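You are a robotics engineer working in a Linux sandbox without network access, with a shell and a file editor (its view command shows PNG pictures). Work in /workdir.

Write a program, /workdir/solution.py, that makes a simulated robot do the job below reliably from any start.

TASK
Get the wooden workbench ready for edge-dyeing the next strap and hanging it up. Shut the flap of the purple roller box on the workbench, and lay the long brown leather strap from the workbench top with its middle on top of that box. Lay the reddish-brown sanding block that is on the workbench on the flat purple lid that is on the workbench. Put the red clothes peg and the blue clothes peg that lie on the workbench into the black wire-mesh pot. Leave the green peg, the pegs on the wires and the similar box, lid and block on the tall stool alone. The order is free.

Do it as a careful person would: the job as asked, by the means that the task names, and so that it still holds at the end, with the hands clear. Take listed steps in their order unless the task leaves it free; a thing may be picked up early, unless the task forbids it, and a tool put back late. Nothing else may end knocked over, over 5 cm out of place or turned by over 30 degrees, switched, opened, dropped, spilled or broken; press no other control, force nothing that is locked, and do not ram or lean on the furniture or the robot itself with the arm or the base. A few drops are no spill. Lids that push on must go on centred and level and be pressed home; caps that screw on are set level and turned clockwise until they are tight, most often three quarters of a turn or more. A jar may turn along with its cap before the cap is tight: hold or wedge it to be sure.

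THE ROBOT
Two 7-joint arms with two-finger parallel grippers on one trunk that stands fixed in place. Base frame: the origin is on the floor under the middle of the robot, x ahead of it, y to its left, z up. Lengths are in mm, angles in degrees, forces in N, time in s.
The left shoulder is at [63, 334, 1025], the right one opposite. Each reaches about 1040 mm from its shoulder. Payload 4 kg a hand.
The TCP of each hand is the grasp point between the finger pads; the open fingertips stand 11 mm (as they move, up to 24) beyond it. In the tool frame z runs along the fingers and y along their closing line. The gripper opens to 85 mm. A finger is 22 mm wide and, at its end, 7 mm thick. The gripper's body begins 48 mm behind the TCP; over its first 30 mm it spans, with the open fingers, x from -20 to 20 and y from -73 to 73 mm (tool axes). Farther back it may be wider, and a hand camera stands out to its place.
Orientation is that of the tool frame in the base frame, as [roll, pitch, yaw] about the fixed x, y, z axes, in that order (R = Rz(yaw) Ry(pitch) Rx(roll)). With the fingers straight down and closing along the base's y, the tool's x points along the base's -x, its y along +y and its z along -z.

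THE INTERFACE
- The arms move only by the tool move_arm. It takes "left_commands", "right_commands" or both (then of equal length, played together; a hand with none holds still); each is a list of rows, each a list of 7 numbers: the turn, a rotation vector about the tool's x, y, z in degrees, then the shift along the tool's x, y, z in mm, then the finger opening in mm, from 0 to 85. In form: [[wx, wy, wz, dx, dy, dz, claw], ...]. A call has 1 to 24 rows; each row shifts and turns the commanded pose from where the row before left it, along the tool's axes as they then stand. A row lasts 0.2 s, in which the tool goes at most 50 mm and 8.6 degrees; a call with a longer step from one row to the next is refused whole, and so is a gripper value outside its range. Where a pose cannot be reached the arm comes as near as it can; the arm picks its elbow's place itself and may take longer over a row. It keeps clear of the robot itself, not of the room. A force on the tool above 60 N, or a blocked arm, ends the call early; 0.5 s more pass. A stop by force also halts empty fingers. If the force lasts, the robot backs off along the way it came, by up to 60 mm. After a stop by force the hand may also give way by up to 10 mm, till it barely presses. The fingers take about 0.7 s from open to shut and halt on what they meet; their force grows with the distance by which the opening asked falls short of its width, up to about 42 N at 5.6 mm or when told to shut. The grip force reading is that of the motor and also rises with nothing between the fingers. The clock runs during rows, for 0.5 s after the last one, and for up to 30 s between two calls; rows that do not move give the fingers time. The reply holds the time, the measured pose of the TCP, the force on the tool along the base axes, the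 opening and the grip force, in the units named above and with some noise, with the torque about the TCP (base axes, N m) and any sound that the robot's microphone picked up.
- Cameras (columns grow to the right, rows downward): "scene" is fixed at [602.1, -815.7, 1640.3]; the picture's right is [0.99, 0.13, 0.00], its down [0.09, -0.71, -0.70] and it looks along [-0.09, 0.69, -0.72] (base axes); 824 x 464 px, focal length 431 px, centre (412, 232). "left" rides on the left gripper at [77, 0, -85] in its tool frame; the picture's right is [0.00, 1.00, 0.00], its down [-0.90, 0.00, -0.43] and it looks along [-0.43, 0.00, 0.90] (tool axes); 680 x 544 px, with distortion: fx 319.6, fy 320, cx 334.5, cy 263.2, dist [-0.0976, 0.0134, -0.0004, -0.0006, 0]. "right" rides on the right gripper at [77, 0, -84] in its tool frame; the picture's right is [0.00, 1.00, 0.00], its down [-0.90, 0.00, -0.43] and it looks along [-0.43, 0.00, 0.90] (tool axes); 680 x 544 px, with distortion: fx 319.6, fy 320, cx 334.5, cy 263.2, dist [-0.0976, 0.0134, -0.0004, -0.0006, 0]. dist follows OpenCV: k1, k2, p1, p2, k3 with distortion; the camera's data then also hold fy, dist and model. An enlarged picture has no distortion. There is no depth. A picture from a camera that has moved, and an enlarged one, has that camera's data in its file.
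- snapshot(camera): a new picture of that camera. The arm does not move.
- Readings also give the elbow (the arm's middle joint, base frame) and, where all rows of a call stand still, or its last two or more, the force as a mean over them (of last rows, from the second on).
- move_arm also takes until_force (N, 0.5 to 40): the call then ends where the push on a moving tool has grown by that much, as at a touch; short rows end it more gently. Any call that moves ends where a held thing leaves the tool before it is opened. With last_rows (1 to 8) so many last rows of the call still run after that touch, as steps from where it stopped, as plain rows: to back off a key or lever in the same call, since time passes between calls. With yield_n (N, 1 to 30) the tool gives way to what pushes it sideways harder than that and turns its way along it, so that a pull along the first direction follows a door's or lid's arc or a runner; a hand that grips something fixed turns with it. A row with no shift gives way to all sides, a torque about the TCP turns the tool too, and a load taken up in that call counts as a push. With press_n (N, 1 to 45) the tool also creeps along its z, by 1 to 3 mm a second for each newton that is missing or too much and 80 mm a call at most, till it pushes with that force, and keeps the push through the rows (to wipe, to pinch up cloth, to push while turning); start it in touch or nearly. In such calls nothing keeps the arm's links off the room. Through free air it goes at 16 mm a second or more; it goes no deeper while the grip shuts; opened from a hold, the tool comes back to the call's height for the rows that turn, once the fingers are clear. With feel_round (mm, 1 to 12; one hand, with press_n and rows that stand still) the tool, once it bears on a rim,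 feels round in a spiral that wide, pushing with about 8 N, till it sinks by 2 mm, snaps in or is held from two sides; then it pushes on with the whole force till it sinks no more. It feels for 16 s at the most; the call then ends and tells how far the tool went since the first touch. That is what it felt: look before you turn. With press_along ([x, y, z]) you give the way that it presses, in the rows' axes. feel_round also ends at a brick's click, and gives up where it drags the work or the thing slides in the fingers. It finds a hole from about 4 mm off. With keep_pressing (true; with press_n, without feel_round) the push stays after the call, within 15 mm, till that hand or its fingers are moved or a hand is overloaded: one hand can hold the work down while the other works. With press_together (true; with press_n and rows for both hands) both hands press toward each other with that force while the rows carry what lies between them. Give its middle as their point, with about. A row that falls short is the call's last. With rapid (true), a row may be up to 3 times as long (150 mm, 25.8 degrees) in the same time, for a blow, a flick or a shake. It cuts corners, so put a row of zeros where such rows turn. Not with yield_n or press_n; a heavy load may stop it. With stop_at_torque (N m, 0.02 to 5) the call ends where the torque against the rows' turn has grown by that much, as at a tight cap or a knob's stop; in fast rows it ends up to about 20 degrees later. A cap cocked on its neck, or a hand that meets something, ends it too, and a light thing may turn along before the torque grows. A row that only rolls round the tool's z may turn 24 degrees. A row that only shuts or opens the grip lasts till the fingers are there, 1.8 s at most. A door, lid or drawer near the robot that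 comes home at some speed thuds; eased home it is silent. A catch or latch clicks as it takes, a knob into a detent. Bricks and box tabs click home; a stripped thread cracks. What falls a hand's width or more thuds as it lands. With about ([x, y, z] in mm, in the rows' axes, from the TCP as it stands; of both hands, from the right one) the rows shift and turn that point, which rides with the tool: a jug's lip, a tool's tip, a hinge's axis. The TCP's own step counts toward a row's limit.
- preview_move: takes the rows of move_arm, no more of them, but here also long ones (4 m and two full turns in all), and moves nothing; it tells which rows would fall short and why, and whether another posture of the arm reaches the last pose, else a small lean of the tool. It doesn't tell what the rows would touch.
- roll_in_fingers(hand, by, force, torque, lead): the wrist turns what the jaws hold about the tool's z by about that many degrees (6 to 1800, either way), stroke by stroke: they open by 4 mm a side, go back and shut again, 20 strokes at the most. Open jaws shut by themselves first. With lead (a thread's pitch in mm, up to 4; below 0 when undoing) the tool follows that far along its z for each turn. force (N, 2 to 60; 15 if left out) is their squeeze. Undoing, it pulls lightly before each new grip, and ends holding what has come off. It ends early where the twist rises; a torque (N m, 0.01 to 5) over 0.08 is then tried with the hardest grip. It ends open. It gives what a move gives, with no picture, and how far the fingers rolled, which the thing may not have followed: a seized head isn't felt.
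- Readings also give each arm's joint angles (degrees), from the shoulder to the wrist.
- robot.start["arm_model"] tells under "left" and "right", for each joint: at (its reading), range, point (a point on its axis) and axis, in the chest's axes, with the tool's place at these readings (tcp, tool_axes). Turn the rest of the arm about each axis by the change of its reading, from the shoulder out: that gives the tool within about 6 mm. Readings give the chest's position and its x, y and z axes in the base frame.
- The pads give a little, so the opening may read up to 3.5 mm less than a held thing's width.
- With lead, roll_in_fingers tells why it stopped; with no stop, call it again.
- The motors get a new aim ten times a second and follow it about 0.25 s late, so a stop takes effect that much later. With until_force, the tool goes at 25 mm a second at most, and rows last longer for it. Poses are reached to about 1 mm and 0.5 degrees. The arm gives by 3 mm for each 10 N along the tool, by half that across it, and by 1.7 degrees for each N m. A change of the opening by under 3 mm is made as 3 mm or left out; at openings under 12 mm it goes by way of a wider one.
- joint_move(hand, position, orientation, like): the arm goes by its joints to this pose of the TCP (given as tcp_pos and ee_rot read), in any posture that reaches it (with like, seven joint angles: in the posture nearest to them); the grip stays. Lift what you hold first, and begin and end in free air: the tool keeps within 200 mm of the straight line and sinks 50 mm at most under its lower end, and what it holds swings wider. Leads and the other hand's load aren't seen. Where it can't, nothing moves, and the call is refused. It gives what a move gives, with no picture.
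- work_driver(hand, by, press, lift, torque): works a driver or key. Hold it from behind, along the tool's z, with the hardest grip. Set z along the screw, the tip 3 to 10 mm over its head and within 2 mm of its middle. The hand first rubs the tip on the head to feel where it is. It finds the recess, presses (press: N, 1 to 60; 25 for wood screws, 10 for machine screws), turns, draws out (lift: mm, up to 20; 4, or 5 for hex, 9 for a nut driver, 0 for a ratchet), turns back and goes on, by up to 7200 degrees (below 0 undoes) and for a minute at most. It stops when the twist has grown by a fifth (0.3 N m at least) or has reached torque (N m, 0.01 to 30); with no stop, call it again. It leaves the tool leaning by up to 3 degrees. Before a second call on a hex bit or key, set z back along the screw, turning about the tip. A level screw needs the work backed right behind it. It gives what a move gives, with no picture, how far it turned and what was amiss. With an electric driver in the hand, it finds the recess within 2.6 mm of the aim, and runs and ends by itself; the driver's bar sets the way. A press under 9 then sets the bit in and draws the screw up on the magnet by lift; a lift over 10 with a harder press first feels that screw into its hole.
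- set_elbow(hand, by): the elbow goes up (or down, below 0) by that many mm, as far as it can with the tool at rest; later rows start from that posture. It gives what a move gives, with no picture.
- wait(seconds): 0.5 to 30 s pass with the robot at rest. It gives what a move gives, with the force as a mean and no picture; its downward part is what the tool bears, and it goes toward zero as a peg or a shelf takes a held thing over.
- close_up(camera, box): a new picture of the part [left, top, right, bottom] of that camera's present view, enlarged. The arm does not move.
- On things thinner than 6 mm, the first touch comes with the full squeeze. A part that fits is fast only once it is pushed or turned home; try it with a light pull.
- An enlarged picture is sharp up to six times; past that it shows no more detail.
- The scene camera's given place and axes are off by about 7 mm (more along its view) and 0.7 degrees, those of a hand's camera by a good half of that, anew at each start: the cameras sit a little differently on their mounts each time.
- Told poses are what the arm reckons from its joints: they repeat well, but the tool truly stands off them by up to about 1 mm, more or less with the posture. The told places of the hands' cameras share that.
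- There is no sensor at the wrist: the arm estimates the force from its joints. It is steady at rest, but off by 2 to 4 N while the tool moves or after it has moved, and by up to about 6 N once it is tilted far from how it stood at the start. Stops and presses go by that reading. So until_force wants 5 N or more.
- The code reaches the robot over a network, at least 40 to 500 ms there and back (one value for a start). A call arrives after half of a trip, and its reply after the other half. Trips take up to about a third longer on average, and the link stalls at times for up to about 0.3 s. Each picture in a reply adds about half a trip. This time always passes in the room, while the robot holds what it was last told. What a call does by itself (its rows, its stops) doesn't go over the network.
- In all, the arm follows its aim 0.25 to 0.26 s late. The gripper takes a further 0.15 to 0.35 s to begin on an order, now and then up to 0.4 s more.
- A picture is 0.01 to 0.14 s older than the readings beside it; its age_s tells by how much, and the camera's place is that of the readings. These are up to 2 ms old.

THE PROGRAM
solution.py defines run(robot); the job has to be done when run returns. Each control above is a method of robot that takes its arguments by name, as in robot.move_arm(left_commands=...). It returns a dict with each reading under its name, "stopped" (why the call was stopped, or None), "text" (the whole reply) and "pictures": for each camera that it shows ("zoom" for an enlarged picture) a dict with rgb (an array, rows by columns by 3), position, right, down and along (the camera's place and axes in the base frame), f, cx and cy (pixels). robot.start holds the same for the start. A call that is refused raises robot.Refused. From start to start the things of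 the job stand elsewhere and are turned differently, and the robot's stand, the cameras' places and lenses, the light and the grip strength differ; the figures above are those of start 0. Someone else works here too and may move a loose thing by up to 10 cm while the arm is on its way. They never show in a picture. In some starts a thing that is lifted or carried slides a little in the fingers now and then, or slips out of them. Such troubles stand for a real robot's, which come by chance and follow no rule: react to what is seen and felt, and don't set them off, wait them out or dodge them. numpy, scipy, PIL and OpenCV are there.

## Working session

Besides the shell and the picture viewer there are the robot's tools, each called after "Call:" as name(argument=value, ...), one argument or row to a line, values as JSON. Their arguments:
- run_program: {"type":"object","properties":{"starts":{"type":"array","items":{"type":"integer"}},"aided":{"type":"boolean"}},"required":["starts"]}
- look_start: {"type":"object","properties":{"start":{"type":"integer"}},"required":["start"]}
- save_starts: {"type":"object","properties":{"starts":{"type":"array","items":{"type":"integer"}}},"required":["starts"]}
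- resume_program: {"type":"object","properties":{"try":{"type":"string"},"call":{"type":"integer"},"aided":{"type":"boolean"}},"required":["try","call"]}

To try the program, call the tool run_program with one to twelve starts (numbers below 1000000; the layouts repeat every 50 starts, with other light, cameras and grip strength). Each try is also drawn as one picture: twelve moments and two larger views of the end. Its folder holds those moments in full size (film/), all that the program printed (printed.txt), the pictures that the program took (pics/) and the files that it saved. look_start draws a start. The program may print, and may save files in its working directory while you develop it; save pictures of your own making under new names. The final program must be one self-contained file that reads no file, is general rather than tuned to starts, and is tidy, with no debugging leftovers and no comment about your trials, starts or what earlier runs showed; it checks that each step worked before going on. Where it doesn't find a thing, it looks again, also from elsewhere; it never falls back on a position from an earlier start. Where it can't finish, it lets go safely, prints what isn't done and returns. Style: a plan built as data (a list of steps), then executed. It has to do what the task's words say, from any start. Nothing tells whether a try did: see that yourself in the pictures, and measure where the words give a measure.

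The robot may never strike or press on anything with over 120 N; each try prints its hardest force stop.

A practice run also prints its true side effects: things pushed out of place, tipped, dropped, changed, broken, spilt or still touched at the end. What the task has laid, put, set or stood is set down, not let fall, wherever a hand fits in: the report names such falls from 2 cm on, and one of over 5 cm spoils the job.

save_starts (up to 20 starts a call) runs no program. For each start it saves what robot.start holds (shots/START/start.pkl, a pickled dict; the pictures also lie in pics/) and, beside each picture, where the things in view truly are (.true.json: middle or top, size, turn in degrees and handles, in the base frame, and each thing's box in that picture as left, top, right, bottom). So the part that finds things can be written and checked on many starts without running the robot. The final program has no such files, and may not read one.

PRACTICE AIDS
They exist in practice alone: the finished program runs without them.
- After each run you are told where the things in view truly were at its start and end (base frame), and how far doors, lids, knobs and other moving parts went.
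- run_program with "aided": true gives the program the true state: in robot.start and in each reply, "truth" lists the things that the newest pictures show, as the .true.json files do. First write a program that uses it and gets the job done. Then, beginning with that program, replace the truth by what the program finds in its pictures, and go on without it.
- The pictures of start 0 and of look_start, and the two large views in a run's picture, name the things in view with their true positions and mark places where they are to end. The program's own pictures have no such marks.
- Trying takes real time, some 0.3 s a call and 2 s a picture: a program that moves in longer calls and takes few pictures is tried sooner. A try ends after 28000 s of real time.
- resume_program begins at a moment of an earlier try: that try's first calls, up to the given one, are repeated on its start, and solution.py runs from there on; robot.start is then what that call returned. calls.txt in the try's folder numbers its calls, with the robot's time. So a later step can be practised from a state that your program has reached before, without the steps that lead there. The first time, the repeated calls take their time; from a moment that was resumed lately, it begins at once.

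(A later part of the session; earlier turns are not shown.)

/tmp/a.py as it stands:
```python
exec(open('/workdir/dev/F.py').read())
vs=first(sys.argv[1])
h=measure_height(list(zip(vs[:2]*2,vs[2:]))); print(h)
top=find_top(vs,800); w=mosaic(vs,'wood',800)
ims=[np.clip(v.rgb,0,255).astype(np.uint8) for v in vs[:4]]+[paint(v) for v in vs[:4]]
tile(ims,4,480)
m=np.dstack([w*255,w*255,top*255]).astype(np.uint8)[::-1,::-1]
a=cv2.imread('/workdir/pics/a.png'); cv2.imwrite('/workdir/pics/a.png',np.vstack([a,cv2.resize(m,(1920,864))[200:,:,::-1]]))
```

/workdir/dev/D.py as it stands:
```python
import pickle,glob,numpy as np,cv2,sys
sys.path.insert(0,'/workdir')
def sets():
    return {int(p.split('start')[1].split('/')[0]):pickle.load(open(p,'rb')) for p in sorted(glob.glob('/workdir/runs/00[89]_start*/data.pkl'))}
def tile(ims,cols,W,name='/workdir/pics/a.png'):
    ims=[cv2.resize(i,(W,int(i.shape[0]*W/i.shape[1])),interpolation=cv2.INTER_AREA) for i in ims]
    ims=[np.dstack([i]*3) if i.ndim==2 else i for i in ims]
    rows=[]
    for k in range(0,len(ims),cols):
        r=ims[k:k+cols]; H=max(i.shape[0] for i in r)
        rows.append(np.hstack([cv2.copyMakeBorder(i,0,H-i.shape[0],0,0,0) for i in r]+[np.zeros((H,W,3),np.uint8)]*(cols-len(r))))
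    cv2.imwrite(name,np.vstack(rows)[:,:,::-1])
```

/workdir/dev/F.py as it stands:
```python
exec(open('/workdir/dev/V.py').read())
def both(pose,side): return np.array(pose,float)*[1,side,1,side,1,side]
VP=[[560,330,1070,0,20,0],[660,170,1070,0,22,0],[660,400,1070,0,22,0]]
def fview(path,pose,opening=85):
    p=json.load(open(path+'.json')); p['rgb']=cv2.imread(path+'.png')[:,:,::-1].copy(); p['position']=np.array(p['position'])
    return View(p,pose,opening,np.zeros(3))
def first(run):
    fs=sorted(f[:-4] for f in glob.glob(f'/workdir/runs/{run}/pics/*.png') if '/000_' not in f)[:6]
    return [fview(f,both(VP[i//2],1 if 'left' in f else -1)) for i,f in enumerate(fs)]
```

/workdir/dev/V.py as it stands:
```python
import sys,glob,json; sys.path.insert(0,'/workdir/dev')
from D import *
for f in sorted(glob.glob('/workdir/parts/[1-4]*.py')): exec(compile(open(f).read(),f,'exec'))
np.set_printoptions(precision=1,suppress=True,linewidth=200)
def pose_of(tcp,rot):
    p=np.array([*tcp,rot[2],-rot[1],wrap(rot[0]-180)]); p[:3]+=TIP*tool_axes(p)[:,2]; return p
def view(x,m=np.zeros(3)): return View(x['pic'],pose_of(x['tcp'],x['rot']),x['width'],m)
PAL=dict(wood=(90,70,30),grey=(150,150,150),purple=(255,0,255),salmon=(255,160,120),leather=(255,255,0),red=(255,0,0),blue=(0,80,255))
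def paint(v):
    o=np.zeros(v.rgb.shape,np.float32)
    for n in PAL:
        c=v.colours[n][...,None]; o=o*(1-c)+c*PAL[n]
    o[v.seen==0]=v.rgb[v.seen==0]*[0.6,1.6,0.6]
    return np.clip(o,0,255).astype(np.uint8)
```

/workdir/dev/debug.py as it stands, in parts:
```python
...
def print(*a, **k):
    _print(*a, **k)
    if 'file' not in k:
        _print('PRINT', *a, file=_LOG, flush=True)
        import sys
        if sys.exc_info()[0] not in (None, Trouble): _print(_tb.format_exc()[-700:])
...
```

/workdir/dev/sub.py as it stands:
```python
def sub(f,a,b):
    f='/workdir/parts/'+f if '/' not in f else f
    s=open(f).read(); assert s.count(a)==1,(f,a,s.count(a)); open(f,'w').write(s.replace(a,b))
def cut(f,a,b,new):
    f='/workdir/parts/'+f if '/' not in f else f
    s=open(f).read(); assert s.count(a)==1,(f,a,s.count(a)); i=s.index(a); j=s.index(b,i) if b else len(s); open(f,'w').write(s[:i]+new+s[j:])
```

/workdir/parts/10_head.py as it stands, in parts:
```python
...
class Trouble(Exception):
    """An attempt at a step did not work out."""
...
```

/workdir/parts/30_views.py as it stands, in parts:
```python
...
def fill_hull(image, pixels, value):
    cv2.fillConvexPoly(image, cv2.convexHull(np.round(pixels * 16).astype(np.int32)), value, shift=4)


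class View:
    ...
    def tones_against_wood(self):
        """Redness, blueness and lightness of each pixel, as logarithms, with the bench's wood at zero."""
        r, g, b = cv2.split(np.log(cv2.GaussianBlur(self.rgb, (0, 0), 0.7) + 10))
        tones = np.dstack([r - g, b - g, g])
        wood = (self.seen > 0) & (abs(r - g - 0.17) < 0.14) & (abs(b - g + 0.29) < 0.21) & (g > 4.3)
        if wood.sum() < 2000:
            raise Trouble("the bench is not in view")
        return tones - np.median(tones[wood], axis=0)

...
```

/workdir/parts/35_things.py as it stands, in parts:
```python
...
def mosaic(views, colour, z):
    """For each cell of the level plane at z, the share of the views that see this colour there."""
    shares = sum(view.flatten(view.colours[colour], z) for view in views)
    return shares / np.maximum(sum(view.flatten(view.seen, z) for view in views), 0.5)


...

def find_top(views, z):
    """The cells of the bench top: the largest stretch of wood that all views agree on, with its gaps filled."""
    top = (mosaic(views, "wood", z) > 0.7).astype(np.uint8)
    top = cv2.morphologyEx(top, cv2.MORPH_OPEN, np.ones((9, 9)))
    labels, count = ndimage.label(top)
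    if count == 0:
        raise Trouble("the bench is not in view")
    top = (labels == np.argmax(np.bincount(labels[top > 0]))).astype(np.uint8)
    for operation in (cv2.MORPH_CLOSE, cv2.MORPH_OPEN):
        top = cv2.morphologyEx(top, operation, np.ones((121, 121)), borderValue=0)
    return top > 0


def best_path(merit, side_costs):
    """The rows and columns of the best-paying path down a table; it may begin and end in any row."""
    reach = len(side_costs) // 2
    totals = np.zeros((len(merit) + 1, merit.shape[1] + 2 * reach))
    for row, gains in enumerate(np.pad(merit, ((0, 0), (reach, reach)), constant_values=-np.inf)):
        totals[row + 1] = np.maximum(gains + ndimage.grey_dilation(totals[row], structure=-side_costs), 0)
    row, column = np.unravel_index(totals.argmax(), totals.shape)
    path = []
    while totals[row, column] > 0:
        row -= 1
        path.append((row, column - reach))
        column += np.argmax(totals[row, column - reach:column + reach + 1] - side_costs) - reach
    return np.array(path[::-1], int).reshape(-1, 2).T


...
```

View /workdir/pics/a.png

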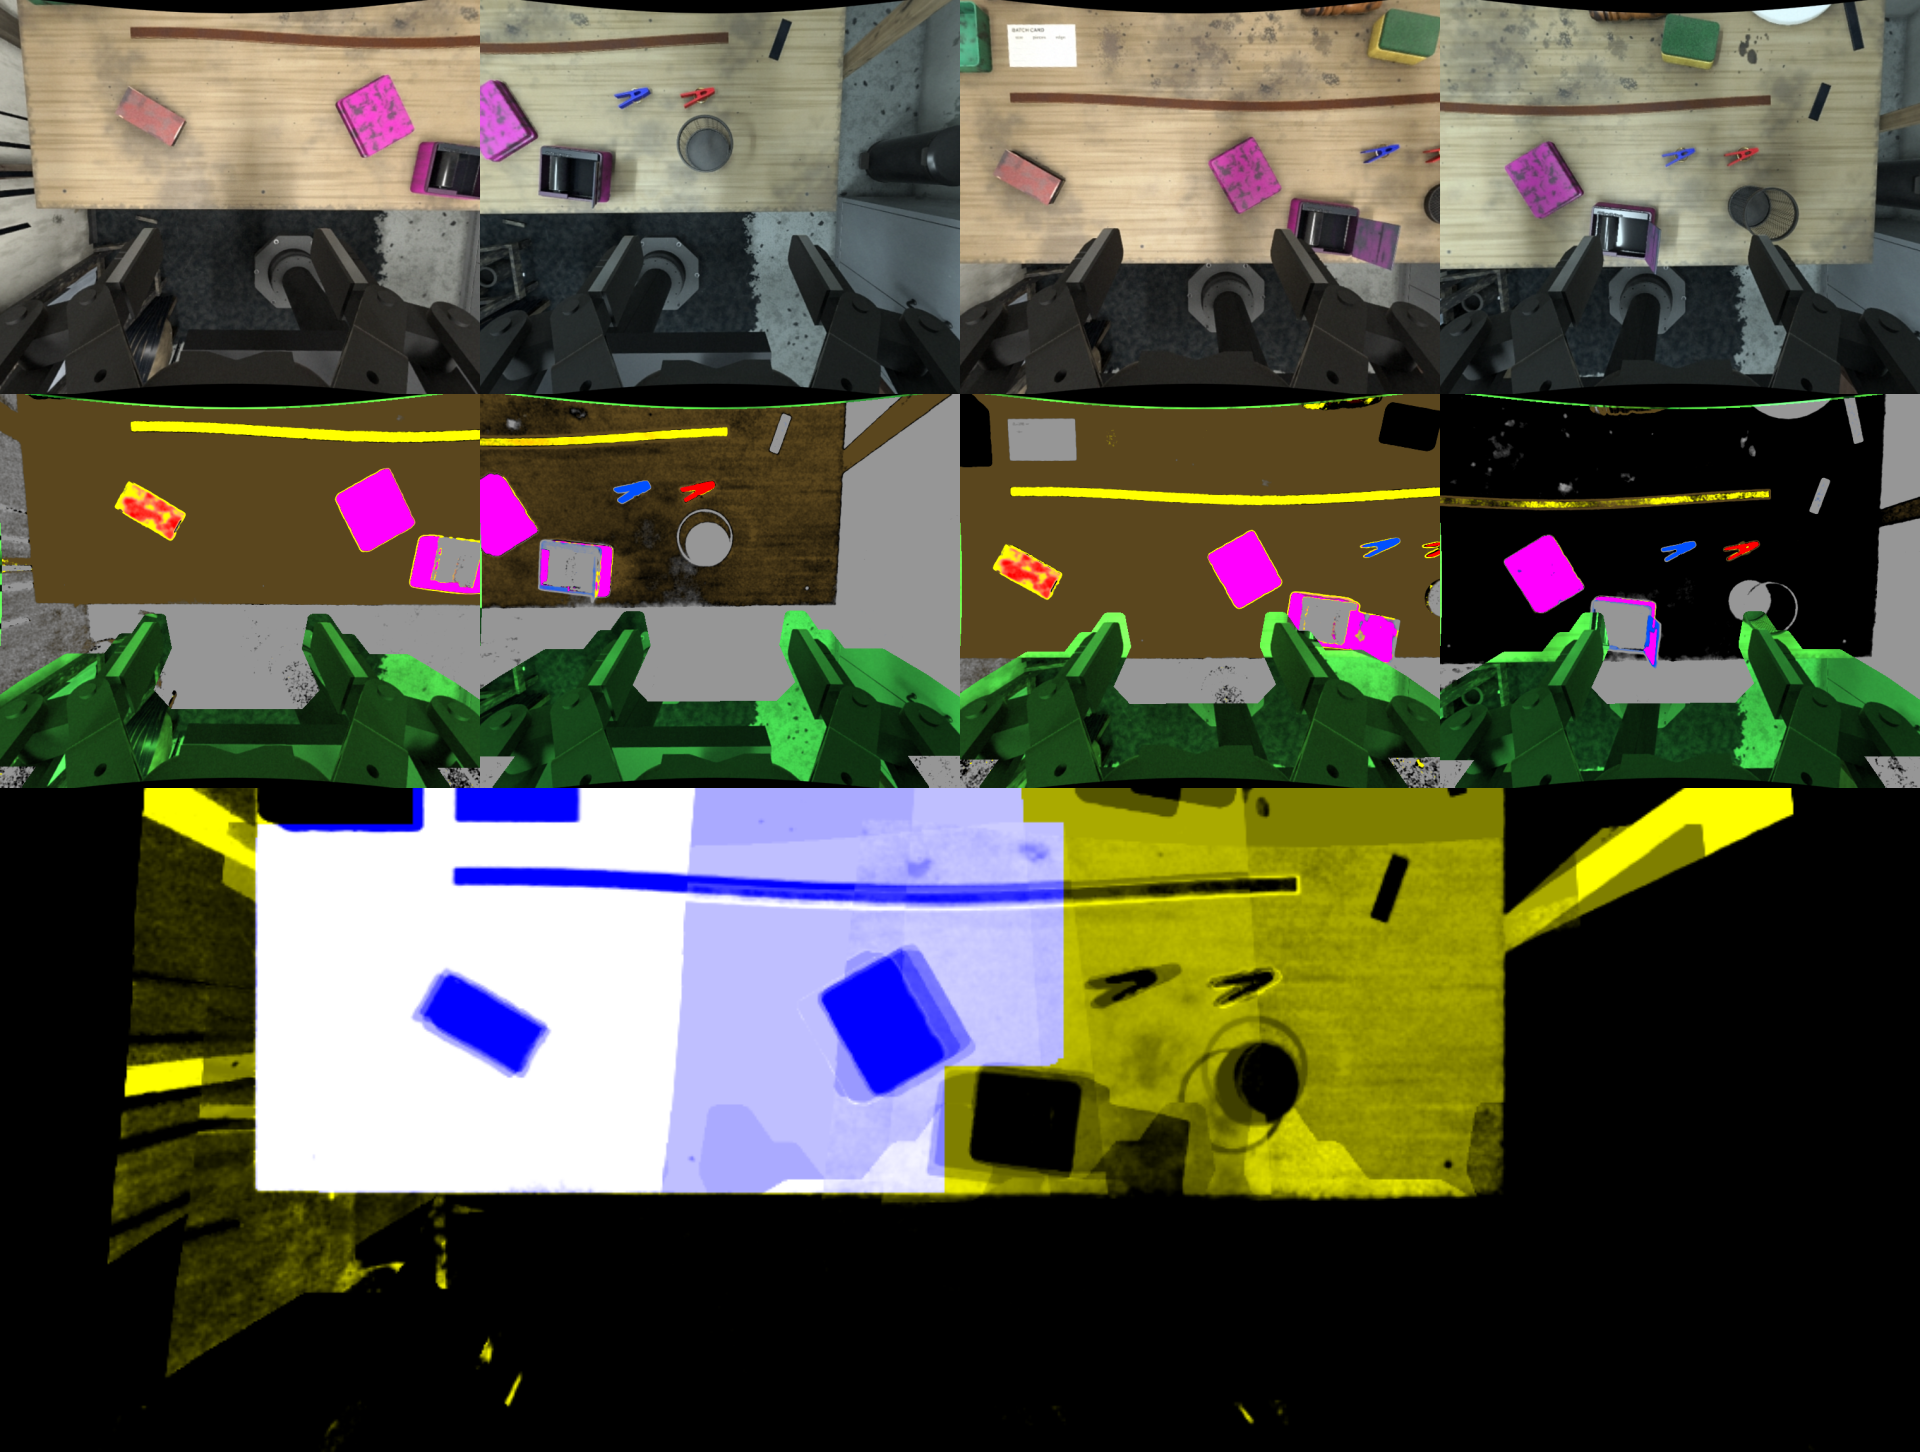

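```bash
cd /workdir; cat > /tmp/b.py <<'E'
exec(open('/workdir/dev/V.py').read())
import re,os
seen={}
for d in sorted(glob.glob('/workdir/runs/0[12]*_start*')):
    s=int(d.split('start')[1]); fs=sorted(f[:-4] for f in glob.glob(d+'/pics/*.png') if '/000_' not in f and 'scene' not in f)
    if len(fs)>=6: seen[s]=fs[2:4]
for s in sorted(seen):
    out=[]
    for f in seen[s]:
        rgb=cv2.imread(f+'.png')[:,:,::-1].astype(np.float32)[60:280,150:530]
        r,g,b=cv2.split(np.log(cv2.GaussianBlur(rgb,(0,0),.7)+10))
        out+= [f'{np.median(r-g):5.2f} {np.median(b-g):5.2f} {np.median(g):5.2f} |']
    print(s,*out,end='   ' if s%2==0 else '\n')
E
python3 /tmp/b.py; ls shots | wc -l; ls shots | tr '\n' ' '
```

```text
0  0.12 -0.21  4.83 |  0.09 -0.20  5.03 |   1  0.09 -0.17  5.10 |  0.12 -0.22  4.87 |
2  0.10 -0.15  5.02 |  0.09 -0.17  4.90 |   3  0.15 -0.25  4.87 |  0.16 -0.26  4.98 |
4  0.11 -0.16  5.07 |  0.11 -0.19  4.99 |   5  0.10 -0.19  5.17 |  0.11 -0.22  5.17 |
6  0.07 -0.14  5.20 |  0.11 -0.20  5.09 |   7  0.11 -0.19  4.95 |  0.11 -0.21  5.05 |
8  0.09 -0.20  5.03 |  0.10 -0.20  5.02 |   9  0.15 -0.26  5.00 |  0.11 -0.25  5.04 |
10  0.10 -0.18  4.92 |  0.11 -0.22  4.94 |   11  0.11 -0.17  5.12 |  0.08 -0.22  5.15 |
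12  0.09 -0.17  5.04 |  0.14 -0.24  4.96 |   13  0.06 -0.14  4.94 |  0.09 -0.15  5.00 |
14  0.09 -0.16  5.08 |  0.08 -0.14  4.98 |   15  0.10 -0.16  5.00 |  0.11 -0.17  4.93 |
16  0.06 -0.14  4.93 |  0.09 -0.18  4.88 |   17  0.14 -0.23  5.11 |  0.13 -0.22  4.99 |
18  0.09 -0.16  5.09 |  0.13 -0.21  4.87 |   19  0.10 -0.19  5.14 |  0.12 -0.23  5.15 |
20  0.13 -0.23  5.03 |  0.14 -0.24  4.91 |   21  0.10 -0.19  5.16 |  0.18 -0.24  4.97 |
22  0.11 -0.20  5.17 |  0.00 -0.16  5.04 |   23  0.11 -0.21  5.01 |  0.10 -0.22  4.91 |
24  0.08 -0.18  5.04 |  0.10 -0.21  4.91 |   25  0.12 -0.20  5.02 |  0.09 -0.18  4.96 |
26  0.10 -0.18  4.88 |  0.16 -0.23  4.95 |   27  0.14 -0.22  4.91 |  0.12 -0.23  5.04 |
28  0.09 -0.20  5.29 |  0.10 -0.21  5.06 |   29  0.09 -0.18  5.03 |  0.15 -0.21  4.98 |
52  0.10 -0.23  5.14 |  0.12 -0.22  4.91 |   55  0.09 -0.21  5.04 |  0.09 -0.22  5.08 |
59  0.15 -0.25  5.17 |  0.12 -0.25  5.06 |
61  0.13 -0.21  4.94 |  0.11 -0.23  4.99 |
62  0.18 -0.28  5.01 |  0.16 -0.25  4.87 |   63  0.08 -0.18  5.10 |  0.12 -0.21  4.97 |
65  0.08 -0.20  5.21 |  0.14 -0.24  5.02 |
67  0.13 -0.22  5.11 |  0.11 -0.20  4.94 |
20
0 1 10 11 12 13 14 15 16 17 18 19 2 3 4 5 6 7 8 9 
```

```bash
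cd /workdir; python3 /tmp/a.py 022_start27; head -8 runs/022_start27/printed.txt
```

```text
802.0
shut the flap of the roller box: not found: box
shut the flap of the roller box: not found: box
shut the flap of the roller box: not found: box
shut the flap of the roller box: not found: box
put the red peg into the pot: not found: pot
put the red peg into the pot: not found: pot
put the red peg into the pot: not found: pot
put the red peg into the pot: not found: pot
```

View /workdir/pics/a.png

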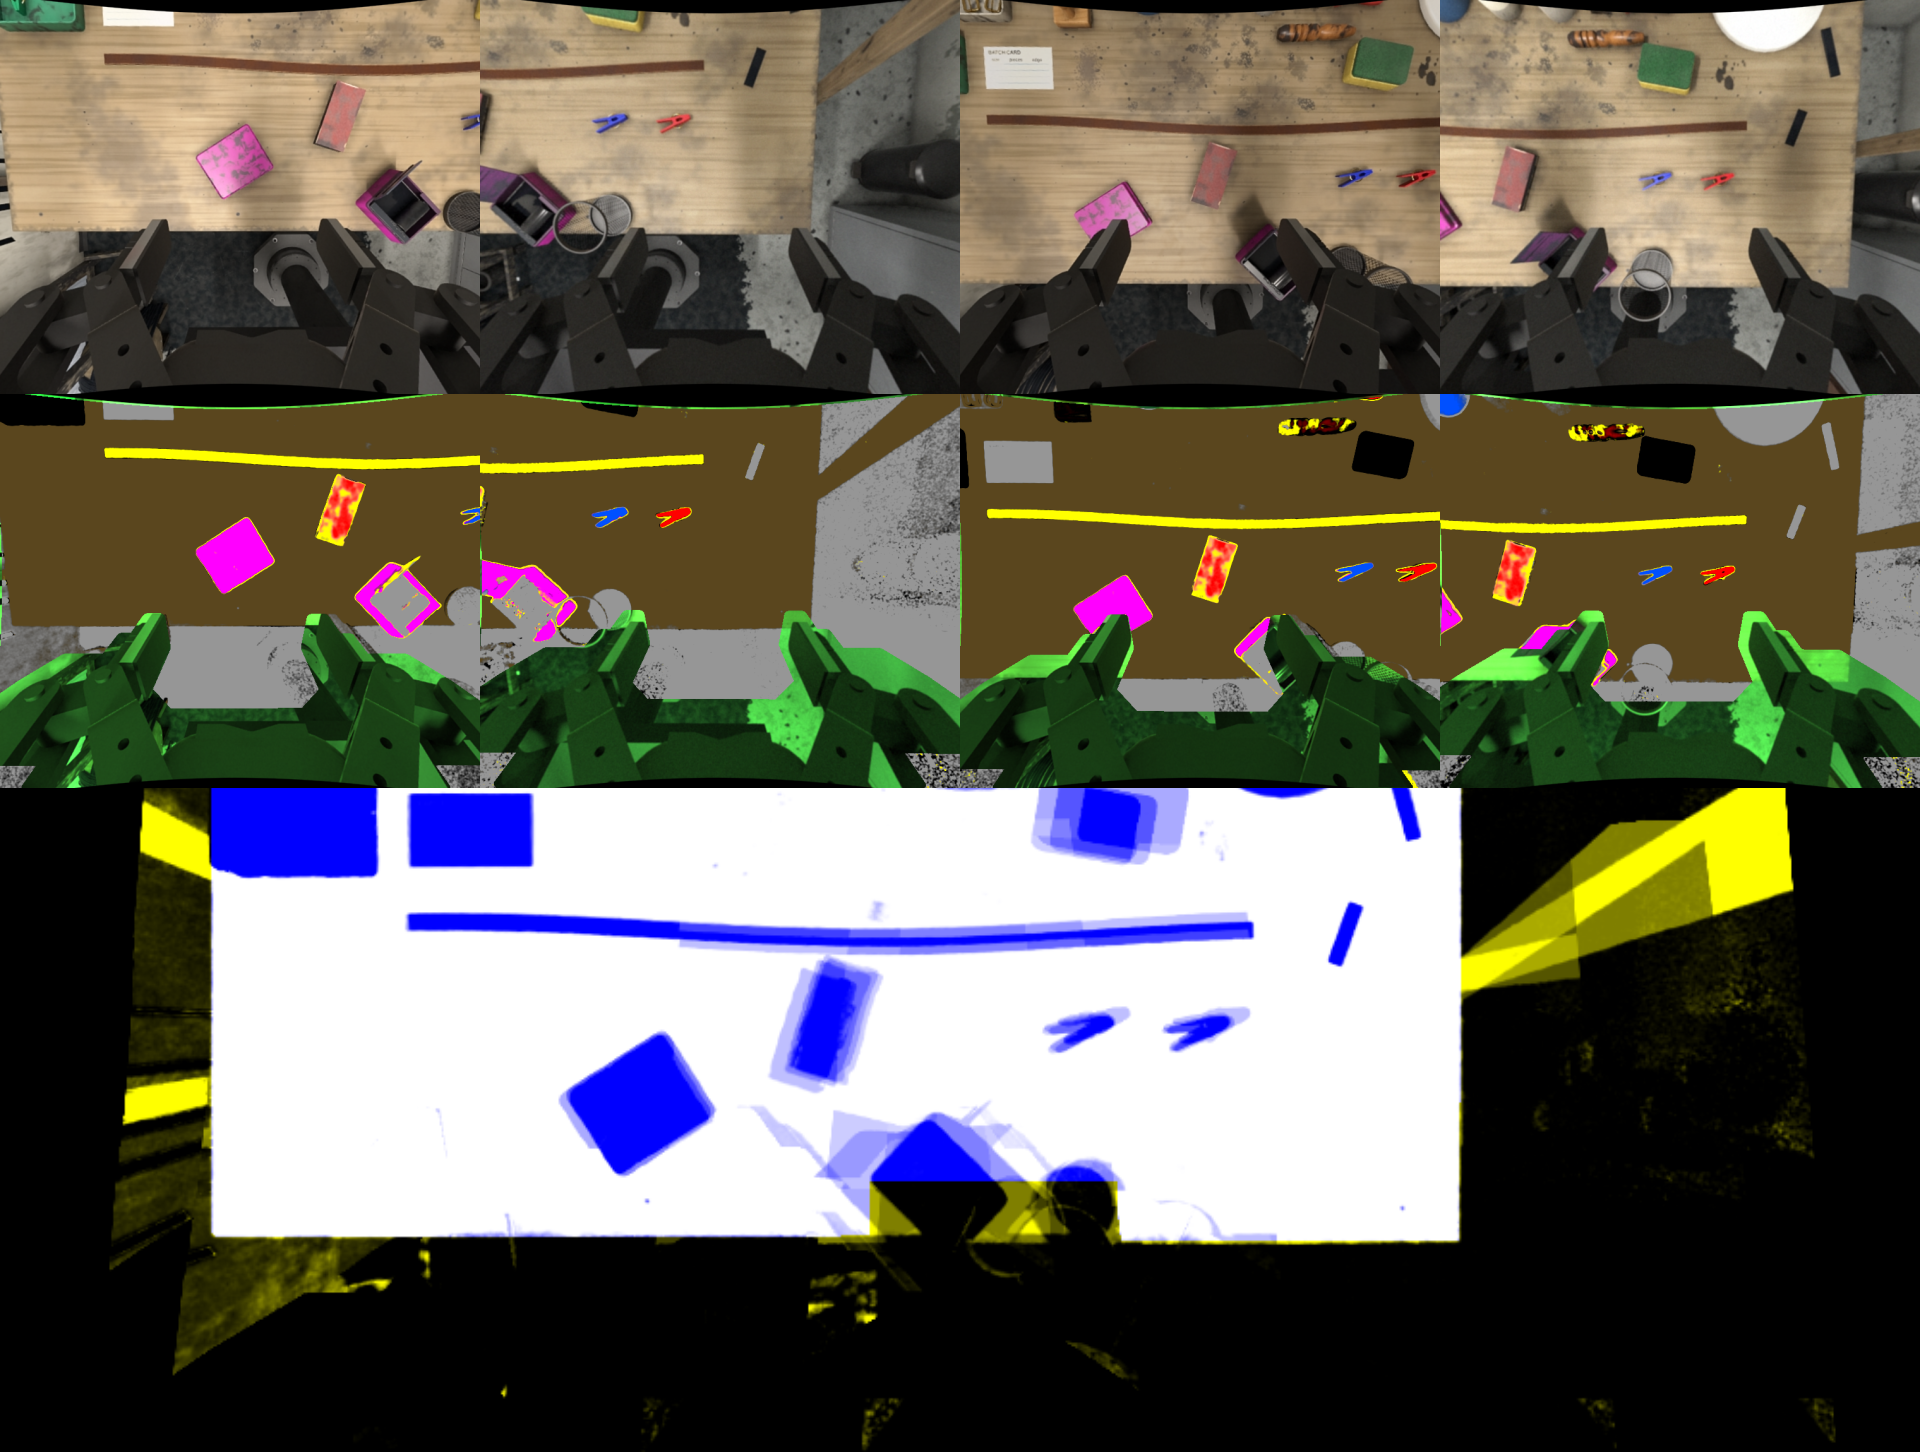

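```bash
cd /workdir; cat > /tmp/p.py <<'E'
exec(open('/workdir/dev/sub.py').read())
sub('parts/30_views.py','''        wood = (self.seen > 0) & (abs(r - g - 0.17) < 0.14) & (abs(b - g + 0.29) < 0.21) & (g > 4.3)
        if wood.sum() < 2000:
            raise Trouble("the bench is not in view")
        return tones''','''        wood = (self.seen > 0) & (abs(r - g - 0.1) < 0.25) & (b < g - 0.03) & (g > 4.2)
        if wood.sum() < 2000:
            raise Trouble("the bench is not in view")
        wood &= abs(r - b - np.percentile((r - b)[wood], 70)) < 0.13      # a warm cast lets greys pass the first test
        return tones''')
cut('parts/35_things.py','def find_top(','def best_path','''def find_top(views, z):
    """The cells of the bench top: the hull of the largest stretch of wood, without the beams that join it."""
    top = (mosaic(views, "wood", z) > 0.7).astype(np.uint8)
    top = cv2.morphologyEx(top, cv2.MORPH_OPEN, np.ones((9, 9)))
    top = cv2.morphologyEx(top, cv2.MORPH_CLOSE, np.ones((21, 21)), borderValue=0)
    top = cv2.morphologyEx(top, cv2.MORPH_OPEN, np.ones((41, 41)))
    labels, count = ndimage.label(top)
    if count == 0:
        raise Trouble("the bench is not in view")
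    fill_hull(top, np.argwhere(labels == np.argmax(np.bincount(labels[top > 0])))[:, ::-1], 2)
    return top == 2


''')
sub('parts/10_head.py','UP','UP') if False else None
E
cp parts/35_things.py /tmp/35_old.py; cp parts/30_views.py /tmp/30_old.py; python3 /tmp/p.py; grep -n "UP" parts/*.py | head; cat dev/sub.py; cat dev/s3.py; cat dev/s4.py; cat dev/t5.py
```

```text
parts/10_head.py:19:UP = np.array([0.0, 0.0, 1.0])
def sub(f,a,b):
    f='/workdir/parts/'+f if '/' not in f else f
    s=open(f).read(); assert s.count(a)==1,(f,a,s.count(a)); open(f,'w').write(s.replace(a,b))
def cut(f,a,b,new):
    f='/workdir/parts/'+f if '/' not in f else f
    s=open(f).read(); assert s.count(a)==1,(f,a,s.count(a)); i=s.index(a); j=s.index(b,i) if b else len(s); open(f,'w').write(s[:i]+new+s[j:])
# surveys of the runs against the truth
exec(open('/workdir/dev/R.py').read())
AL={'lid':'roller box lid','box':'roller box','block':'sanding block','pot':'pen pot'}
def groups(P):
    G=[i for i,e in enumerate(P[:-5]) if e[4]=='left' and norm(e[1]-[560,330,1070,0,20,0])<8 and norm(P[i+2][1]-[660,170,1070,0,22,0])<8]
    return G
if __name__=='__main__':
  for pre in sys.argv[1:]:
   for f in sorted(glob.glob(f'/workdir/runs/{pre}*/views.pkl')):
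    run=f.split('/')[-2]; P=pickle.load(open(f,'rb')); G=groups(P)
    V=[mk(e) for e in P[G[0]:G[0]+6]]; B=Bench(V,800.)
    for g in G[1:]:
        V=[mk(e) for e in P[g:g+6]]; miss=B.take_stock(V); T={t['name']:t for e in P[g:g+6] for t in e[5] or []}
        o=f'{run} {g} {miss} on box {B.strap_on_box}'
        if B.strap and '19 mm leather strap' in T:
            t=T['19 mm leather strap']; o+=f" mid err {B.strap.at(0.)-t['centre'][:2]} len {np.ptp(B.strap.offsets):.0f} doubt {B.strap.doubt:.0f} true off {np.subtract(t['centre'],T['roller box']['centre'])[:2]}"
        o+=' worst %.0f'%max(norm(t.place[:2]-T[AL[n]]['centre'][:2]) for n,t in B.things.items() if AL.get(n) in T)
        print(o)
exec(open('/workdir/dev/s3.py').read().split("if __name__")[0])
for pre in sys.argv[1:]:
  for f in sorted(glob.glob(f'/workdir/runs/{pre}*/views.pkl')):
    run=f.split('/')[-2]; P=pickle.load(open(f,'rb')); G=groups(P)
    B=Bench([mk(e) for e in P[G[0]:G[0]+6]],800.); o=run
    for g in (G[1],G[-1]):
        V=[mk(e) for e in P[g:g+6]]; Q={}; loc=Bench.locate
        def L(self,name,*a):
            r=loc(self,name,*a); Q[name]=r[1]; return r
        Bench.locate=L; miss=B.take_stock(V); Bench.locate=loc
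        T={t['name']:t for e in P[g:g+6] for t in e[5] or []}
        o+=f' | {miss} {B.strap_on_box} '+' '.join(f'{n} {Q[n]:.2f}/{norm(t.place[:2]-T[AL[n]]["centre"][:2]):.0f}' for n,t in B.things.items() if AL.get(n) in T)
    print(o,flush=True)
exec(open('/workdir/dev/t1.py').read().split("if __name__")[0])
AL={'lid':'roller box lid','box':'roller box','block':'sanding block','pot':'pen pot','red peg':'red','blue peg':'blue'}
for k,d in S.items():
    V=[view(x) for x in d['data']]; t0=time.time(); T,(sx,sy)=truths(d)
    B=Bench(V[:6],800.); miss=B.take_stock(V[:6]); o=f'{k:2d} {miss} '
    for n,t in B.things.items():
        e=t.place-T[AL[n]][1]; e[2]=wrap(e[2],t.kind.symmetry or 1e-3)
        o+=f'| {n}{"S" if t.kind is SHUT_BOX else ""} {e[0]:.0f},{e[1]:.0f},{e[2]:.0f} '
    print(o,'strap',B.strap.at(0.)-[sx,sy],B.strap.line[[0,-1]].ravel()-[sx,sy,sx,sy],B.potted,B.strap_on_box,f'{time.time()-t0:.1f}')
```

Call:
save_starts(
  starts=[100,101,102,103,104,105,106,107,108,109,110,111,112,113,114,115,116,117,118,119],
)

```text
shots/100: start.pkl, pics/000_scene.true.json, pics/000_right.true.json, pics/000_left.true.json
shots/101: start.pkl, pics/000_scene.true.json, pics/000_right.true.json, pics/000_left.true.json
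shots/102: start.pkl, pics/000_scene.true.json, pics/000_right.true.json, pics/000_left.true.json
shots/103: start.pkl, pics/000_scene.true.json, pics/000_right.true.json, pics/000_left.true.json
shots/104: start.pkl, pics/000_scene.true.json, pics/000_right.true.json, pics/000_left.true.json
shots/105: start.pkl, pics/000_scene.true.json, pics/000_right.true.json, pics/000_left.true.json
shots/106: start.pkl, pics/000_scene.true.json, pics/000_right.true.json, pics/000_left.true.json
shots/107: start.pkl, pics/000_scene.true.json, pics/000_right.true.json, pics/000_left.true.json
shots/108: start.pkl, pics/000_scene.true.json, pics/000_right.true.json, pics/000_left.true.json
shots/109: start.pkl, pics/000_scene.true.json, pics/000_right.true.json, pics/000_left.true.json
shots/110: start.pkl, pics/000_scene.true.json, pics/000_right.true.json, pics/000_left.true.json
shots/111: start.pkl, pics/000_scene.true.json, pics/000_right.true.json, pics/000_left.true.json
shots/112: start.pkl, pics/000_scene.true.json, pics/000_right.true.json, pics/000_left.true.json
shots/113: start.pkl, pics/000_scene.true.json, pics/000_right.true.json, pics/000_left.true.json
shots/114: start.pkl, pics/000_scene.true.json, pics/000_right.true.json, pics/000_left.true.json
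shots/115: start.pkl, pics/000_scene.true.json, pics/000_right.true.json, pics/000_left.true.json
shots/116: start.pkl, pics/000_scene.true.json, pics/000_right.true.json, pics/000_left.true.json
shots/117: start.pkl, pics/000_scene.true.json, pics/000_right.true.json, pics/000_left.true.json
shots/118: start.pkl, pics/000_scene.true.json, pics/000_right.true.json, pics/000_left.true.json
shots/119: start.pkl, pics/000_scene.true.json, pics/000_right.true.json, pics/000_left.true.json
```

Call:
save_starts(
  starts=[150,151,152,153,154,155,156,157,158,159,160,161,162,163,164,165,166,167,168,169],
)

```text
shots/150: start.pkl, pics/000_scene.true.json, pics/000_right.true.json, pics/000_left.true.json
shots/151: start.pkl, pics/000_scene.true.json, pics/000_right.true.json, pics/000_left.true.json
shots/152: start.pkl, pics/000_scene.true.json, pics/000_right.true.json, pics/000_left.true.json
shots/153: start.pkl, pics/000_scene.true.json, pics/000_right.true.json, pics/000_left.true.json
shots/154: start.pkl, pics/000_scene.true.json, pics/000_right.true.json, pics/000_left.true.json
shots/155: start.pkl, pics/000_scene.true.json, pics/000_right.true.json, pics/000_left.true.json
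shots/156: start.pkl, pics/000_scene.true.json, pics/000_right.true.json, pics/000_left.true.json
shots/157: start.pkl, pics/000_scene.true.json, pics/000_right.true.json, pics/000_left.true.json
shots/158: start.pkl, pics/000_scene.true.json, pics/000_right.true.json, pics/000_left.true.json
shots/159: start.pkl, pics/000_scene.true.json, pics/000_right.true.json, pics/000_left.true.json
shots/160: start.pkl, pics/000_scene.true.json, pics/000_right.true.json, pics/000_left.true.json
shots/161: start.pkl, pics/000_scene.true.json, pics/000_right.true.json, pics/000_left.true.json
shots/162: start.pkl, pics/000_scene.true.json, pics/000_right.true.json, pics/000_left.true.json
shots/163: start.pkl, pics/000_scene.true.json, pics/000_right.true.json, pics/000_left.true.json
shots/164: start.pkl, pics/000_scene.true.json, pics/000_right.true.json, pics/000_left.true.json
shots/165: start.pkl, pics/000_scene.true.json, pics/000_right.true.json, pics/000_left.true.json
shots/166: start.pkl, pics/000_scene.true.json, pics/000_right.true.json, pics/000_left.true.json
shots/167: start.pkl, pics/000_scene.true.json, pics/000_right.true.json, pics/000_left.true.json
shots/168: start.pkl, pics/000_scene.true.json, pics/000_right.true.json, pics/000_left.true.json
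shots/169: start.pkl, pics/000_scene.true.json, pics/000_right.true.json, pics/000_left.true.json
```

Call:
save_starts(
  starts=[70,71,72,73,74,75,76,77,78,79,120,121,122,123,124,125,126,127,128,129],
)

```text
shots/70: start.pkl, pics/000_scene.true.json, pics/000_right.true.json, pics/000_left.true.json
shots/71: start.pkl, pics/000_scene.true.json, pics/000_right.true.json, pics/000_left.true.json
shots/72: start.pkl, pics/000_scene.true.json, pics/000_right.true.json, pics/000_left.true.json
shots/73: start.pkl, pics/000_scene.true.json, pics/000_right.true.json, pics/000_left.true.json
shots/74: start.pkl, pics/000_scene.true.json, pics/000_right.true.json, pics/000_left.true.json
shots/75: start.pkl, pics/000_scene.true.json, pics/000_right.true.json, pics/000_left.true.json
shots/76: start.pkl, pics/000_scene.true.json, pics/000_right.true.json, pics/000_left.true.json
shots/77: start.pkl, pics/000_scene.true.json, pics/000_right.true.json, pics/000_left.true.json
shots/78: start.pkl, pics/000_scene.true.json, pics/000_right.true.json, pics/000_left.true.json
shots/79: start.pkl, pics/000_scene.true.json, pics/000_right.true.json, pics/000_left.true.json
shots/120: start.pkl, pics/000_scene.true.json, pics/000_right.true.json, pics/000_left.true.json
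shots/121: start.pkl, pics/000_scene.true.json, pics/000_right.true.json, pics/000_left.true.json
shots/122: start.pkl, pics/000_scene.true.json, pics/000_right.true.json, pics/000_left.true.json
shots/123: start.pkl, pics/000_scene.true.json, pics/000_right.true.json, pics/000_left.true.json
shots/124: start.pkl, pics/000_scene.true.json, pics/000_right.true.json, pics/000_left.true.json
shots/125: start.pkl, pics/000_scene.true.json, pics/000_right.true.json, pics/000_left.true.json
shots/126: start.pkl, pics/000_scene.true.json, pics/000_right.true.json, pics/000_left.true.json
shots/127: start.pkl, pics/000_scene.true.json, pics/000_right.true.json, pics/000_left.true.json
shots/128: start.pkl, pics/000_scene.true.json, pics/000_right.true.json, pics/000_left.true.json
shots/129: start.pkl, pics/000_scene.true.json, pics/000_right.true.json, pics/000_left.true.json
```

```bash
cd /workdir; sed -i '/^UP = np.array/d' parts/10_head.py; cat > /tmp/c.py <<'E'
exec(open('/workdir/dev/V.py').read())
R=[]
for d in sorted(glob.glob('/workdir/shots/*')):
    for h in ('left','right'):
        rgb=cv2.imread(f'{d}/pics/000_{h}.png')[:,:,::-1].astype(np.float32)
        r,g,b=cv2.split(np.log(cv2.GaussianBlur(rgb,(0,0),.7)+10))
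        wood=(abs(r-g-.1)<.25)&(b<g-.03)&(g>4.2)
        if wood.sum()<2000: print(d,h,'few',wood.sum()); continue
        wood&=abs(r-b-np.percentile((r-b)[wood],70))<.13
        f=np.s_[470:530,300:380]
        R.append((int(d.split('/')[-1]),h=='right',np.median((r-g)[wood]),np.median((b-g)[wood]),np.median(g[wood]),wood.mean(),(rgb.max(-1)>253)[wood].mean(),np.std((g-cv2.GaussianBlur(g,(0,0),2))[f])))
R=np.array(R); np.set_printoptions(precision=2)
print(np.percentile(R[:,2:],[0,2,10,50,90,98,100],axis=0))
for c in (2,3,4):
    o=np.argsort(R[:,c]); print(R[np.r_[o[:3],o[-3:]]])
E
python3 /tmp/c.py
```

```text
[[-0.04 -0.29  4.85  0.16  0.    0.01]
 [ 0.04 -0.27  4.87  0.18  0.    0.01]
 [ 0.07 -0.25  4.95  0.2   0.    0.03]
 [ 0.11 -0.2   5.07  0.25  0.    0.08]
 [ 0.14 -0.16  5.18  0.32  0.    0.1 ]
 [ 0.17 -0.14  5.25  0.36  0.05  0.11]
 [ 0.23 -0.09  5.36  0.43  0.23  0.12]]
[[158.     1.    -0.04  -0.09   5.09   0.27   0.     0.07]
 [120.     1.    -0.01  -0.13   5.2    0.2    0.     0.07]
 [ 70.     0.     0.03  -0.17   5.02   0.29   0.     0.08]
 [115.     1.     0.17  -0.25   5.16   0.24   0.02   0.1 ]
 [112.     1.     0.18  -0.27   5.07   0.26   0.     0.03]
 [128.     0.     0.23  -0.29   5.02   0.28   0.     0.05]]
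[[128.     0.     0.23  -0.29   5.02   0.28   0.     0.05]
 [ 79.     1.     0.16  -0.28   4.92   0.24   0.     0.07]
 [123.     0.     0.08  -0.28   4.96   0.28   0.     0.09]
 [120.     1.    -0.01  -0.13   5.2    0.2    0.     0.07]
 [105.     0.     0.1   -0.13   5.04   0.33   0.     0.1 ]
 [158.     1.    -0.04  -0.09   5.09   0.27   0.     0.07]]
[[  0.     0.     0.13  -0.23   4.85   0.28   0.     0.08]
 [  1.     1.     0.12  -0.22   4.85   0.26   0.     0.06]
 [155.     0.     0.09  -0.19   4.87   0.32   0.     0.07]
 [153.     0.     0.1   -0.21   5.26   0.32   0.     0.04]
 [109.     0.     0.11  -0.2    5.33   0.2    0.17   0.07]
 [109.     1.     0.09  -0.22   5.36   0.19   0.23   0.03]]
```

```bash
cd /workdir; cat > /tmp/c.py <<'E'
exec(open('/workdir/dev/V.py').read())
np.set_printoptions(precision=2)
for run in ['022_start22','022_start21','022_start23','022_start28']:
  for h in ('left','right'):
    R=[]
    for f in sorted(glob.glob(f'/workdir/runs/{run}/pics/*_{h}.png'))[:45]:
        rgb=cv2.imread(f)[:,:,::-1].astype(np.float32)
        r,g,b=cv2.split(np.log(cv2.GaussianBlur(rgb,(0,0),.7)+10))
        wood=(abs(r-g-.1)<.25)&(b<g-.03)&(g>4.2)
        wood&=abs(r-b-np.percentile((r-b)[wood],70))<.13
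        R.append((np.median((r-g)[wood]),np.median((b-g)[wood]),np.median(g[wood]),wood.mean()))
    R=np.array(R); print(run,h,len(R),R.min(0),R.max(0),R[1])
E
python3 /tmp/c.py
```

```text
022_start22 left 45 [ 0.11 -0.22  5.08  0.34] [ 0.11 -0.2   5.32  0.66] [ 0.11 -0.21  5.22  0.44]
022_start22 right 45 [-0.   -0.17  5.04  0.25] [ 0.   -0.15  5.26  0.61] [ 0.   -0.16  5.13  0.35]
022_start21 left 21 [ 0.09 -0.2   5.12  0.21] [ 0.1  -0.18  5.26  0.63] [ 0.1  -0.19  5.24  0.44]
022_start21 right 31 [ 0.17 -0.25  4.92  0.24] [ 0.18 -0.23  5.2   0.67] [ 0.17 -0.23  5.01  0.34]
022_start23 left 45 [ 0.1  -0.23  4.98  0.39] [ 0.11 -0.2   5.13  0.66] [ 0.11 -0.22  5.11  0.44]
022_start23 right 45 [ 0.1  -0.24  4.82  0.23] [ 0.11 -0.21  5.1   0.63] [ 0.1  -0.22  4.98  0.37]
022_start28 left 21 [ 0.08 -0.22  5.07  0.28] [ 0.09 -0.2   5.32  0.71] [ 0.09 -0.21  5.18  0.38]
022_start28 right 31 [ 0.1  -0.23  4.98  0.22] [ 0.1  -0.21  5.23  0.68] [ 0.1  -0.22  5.11  0.31]
```

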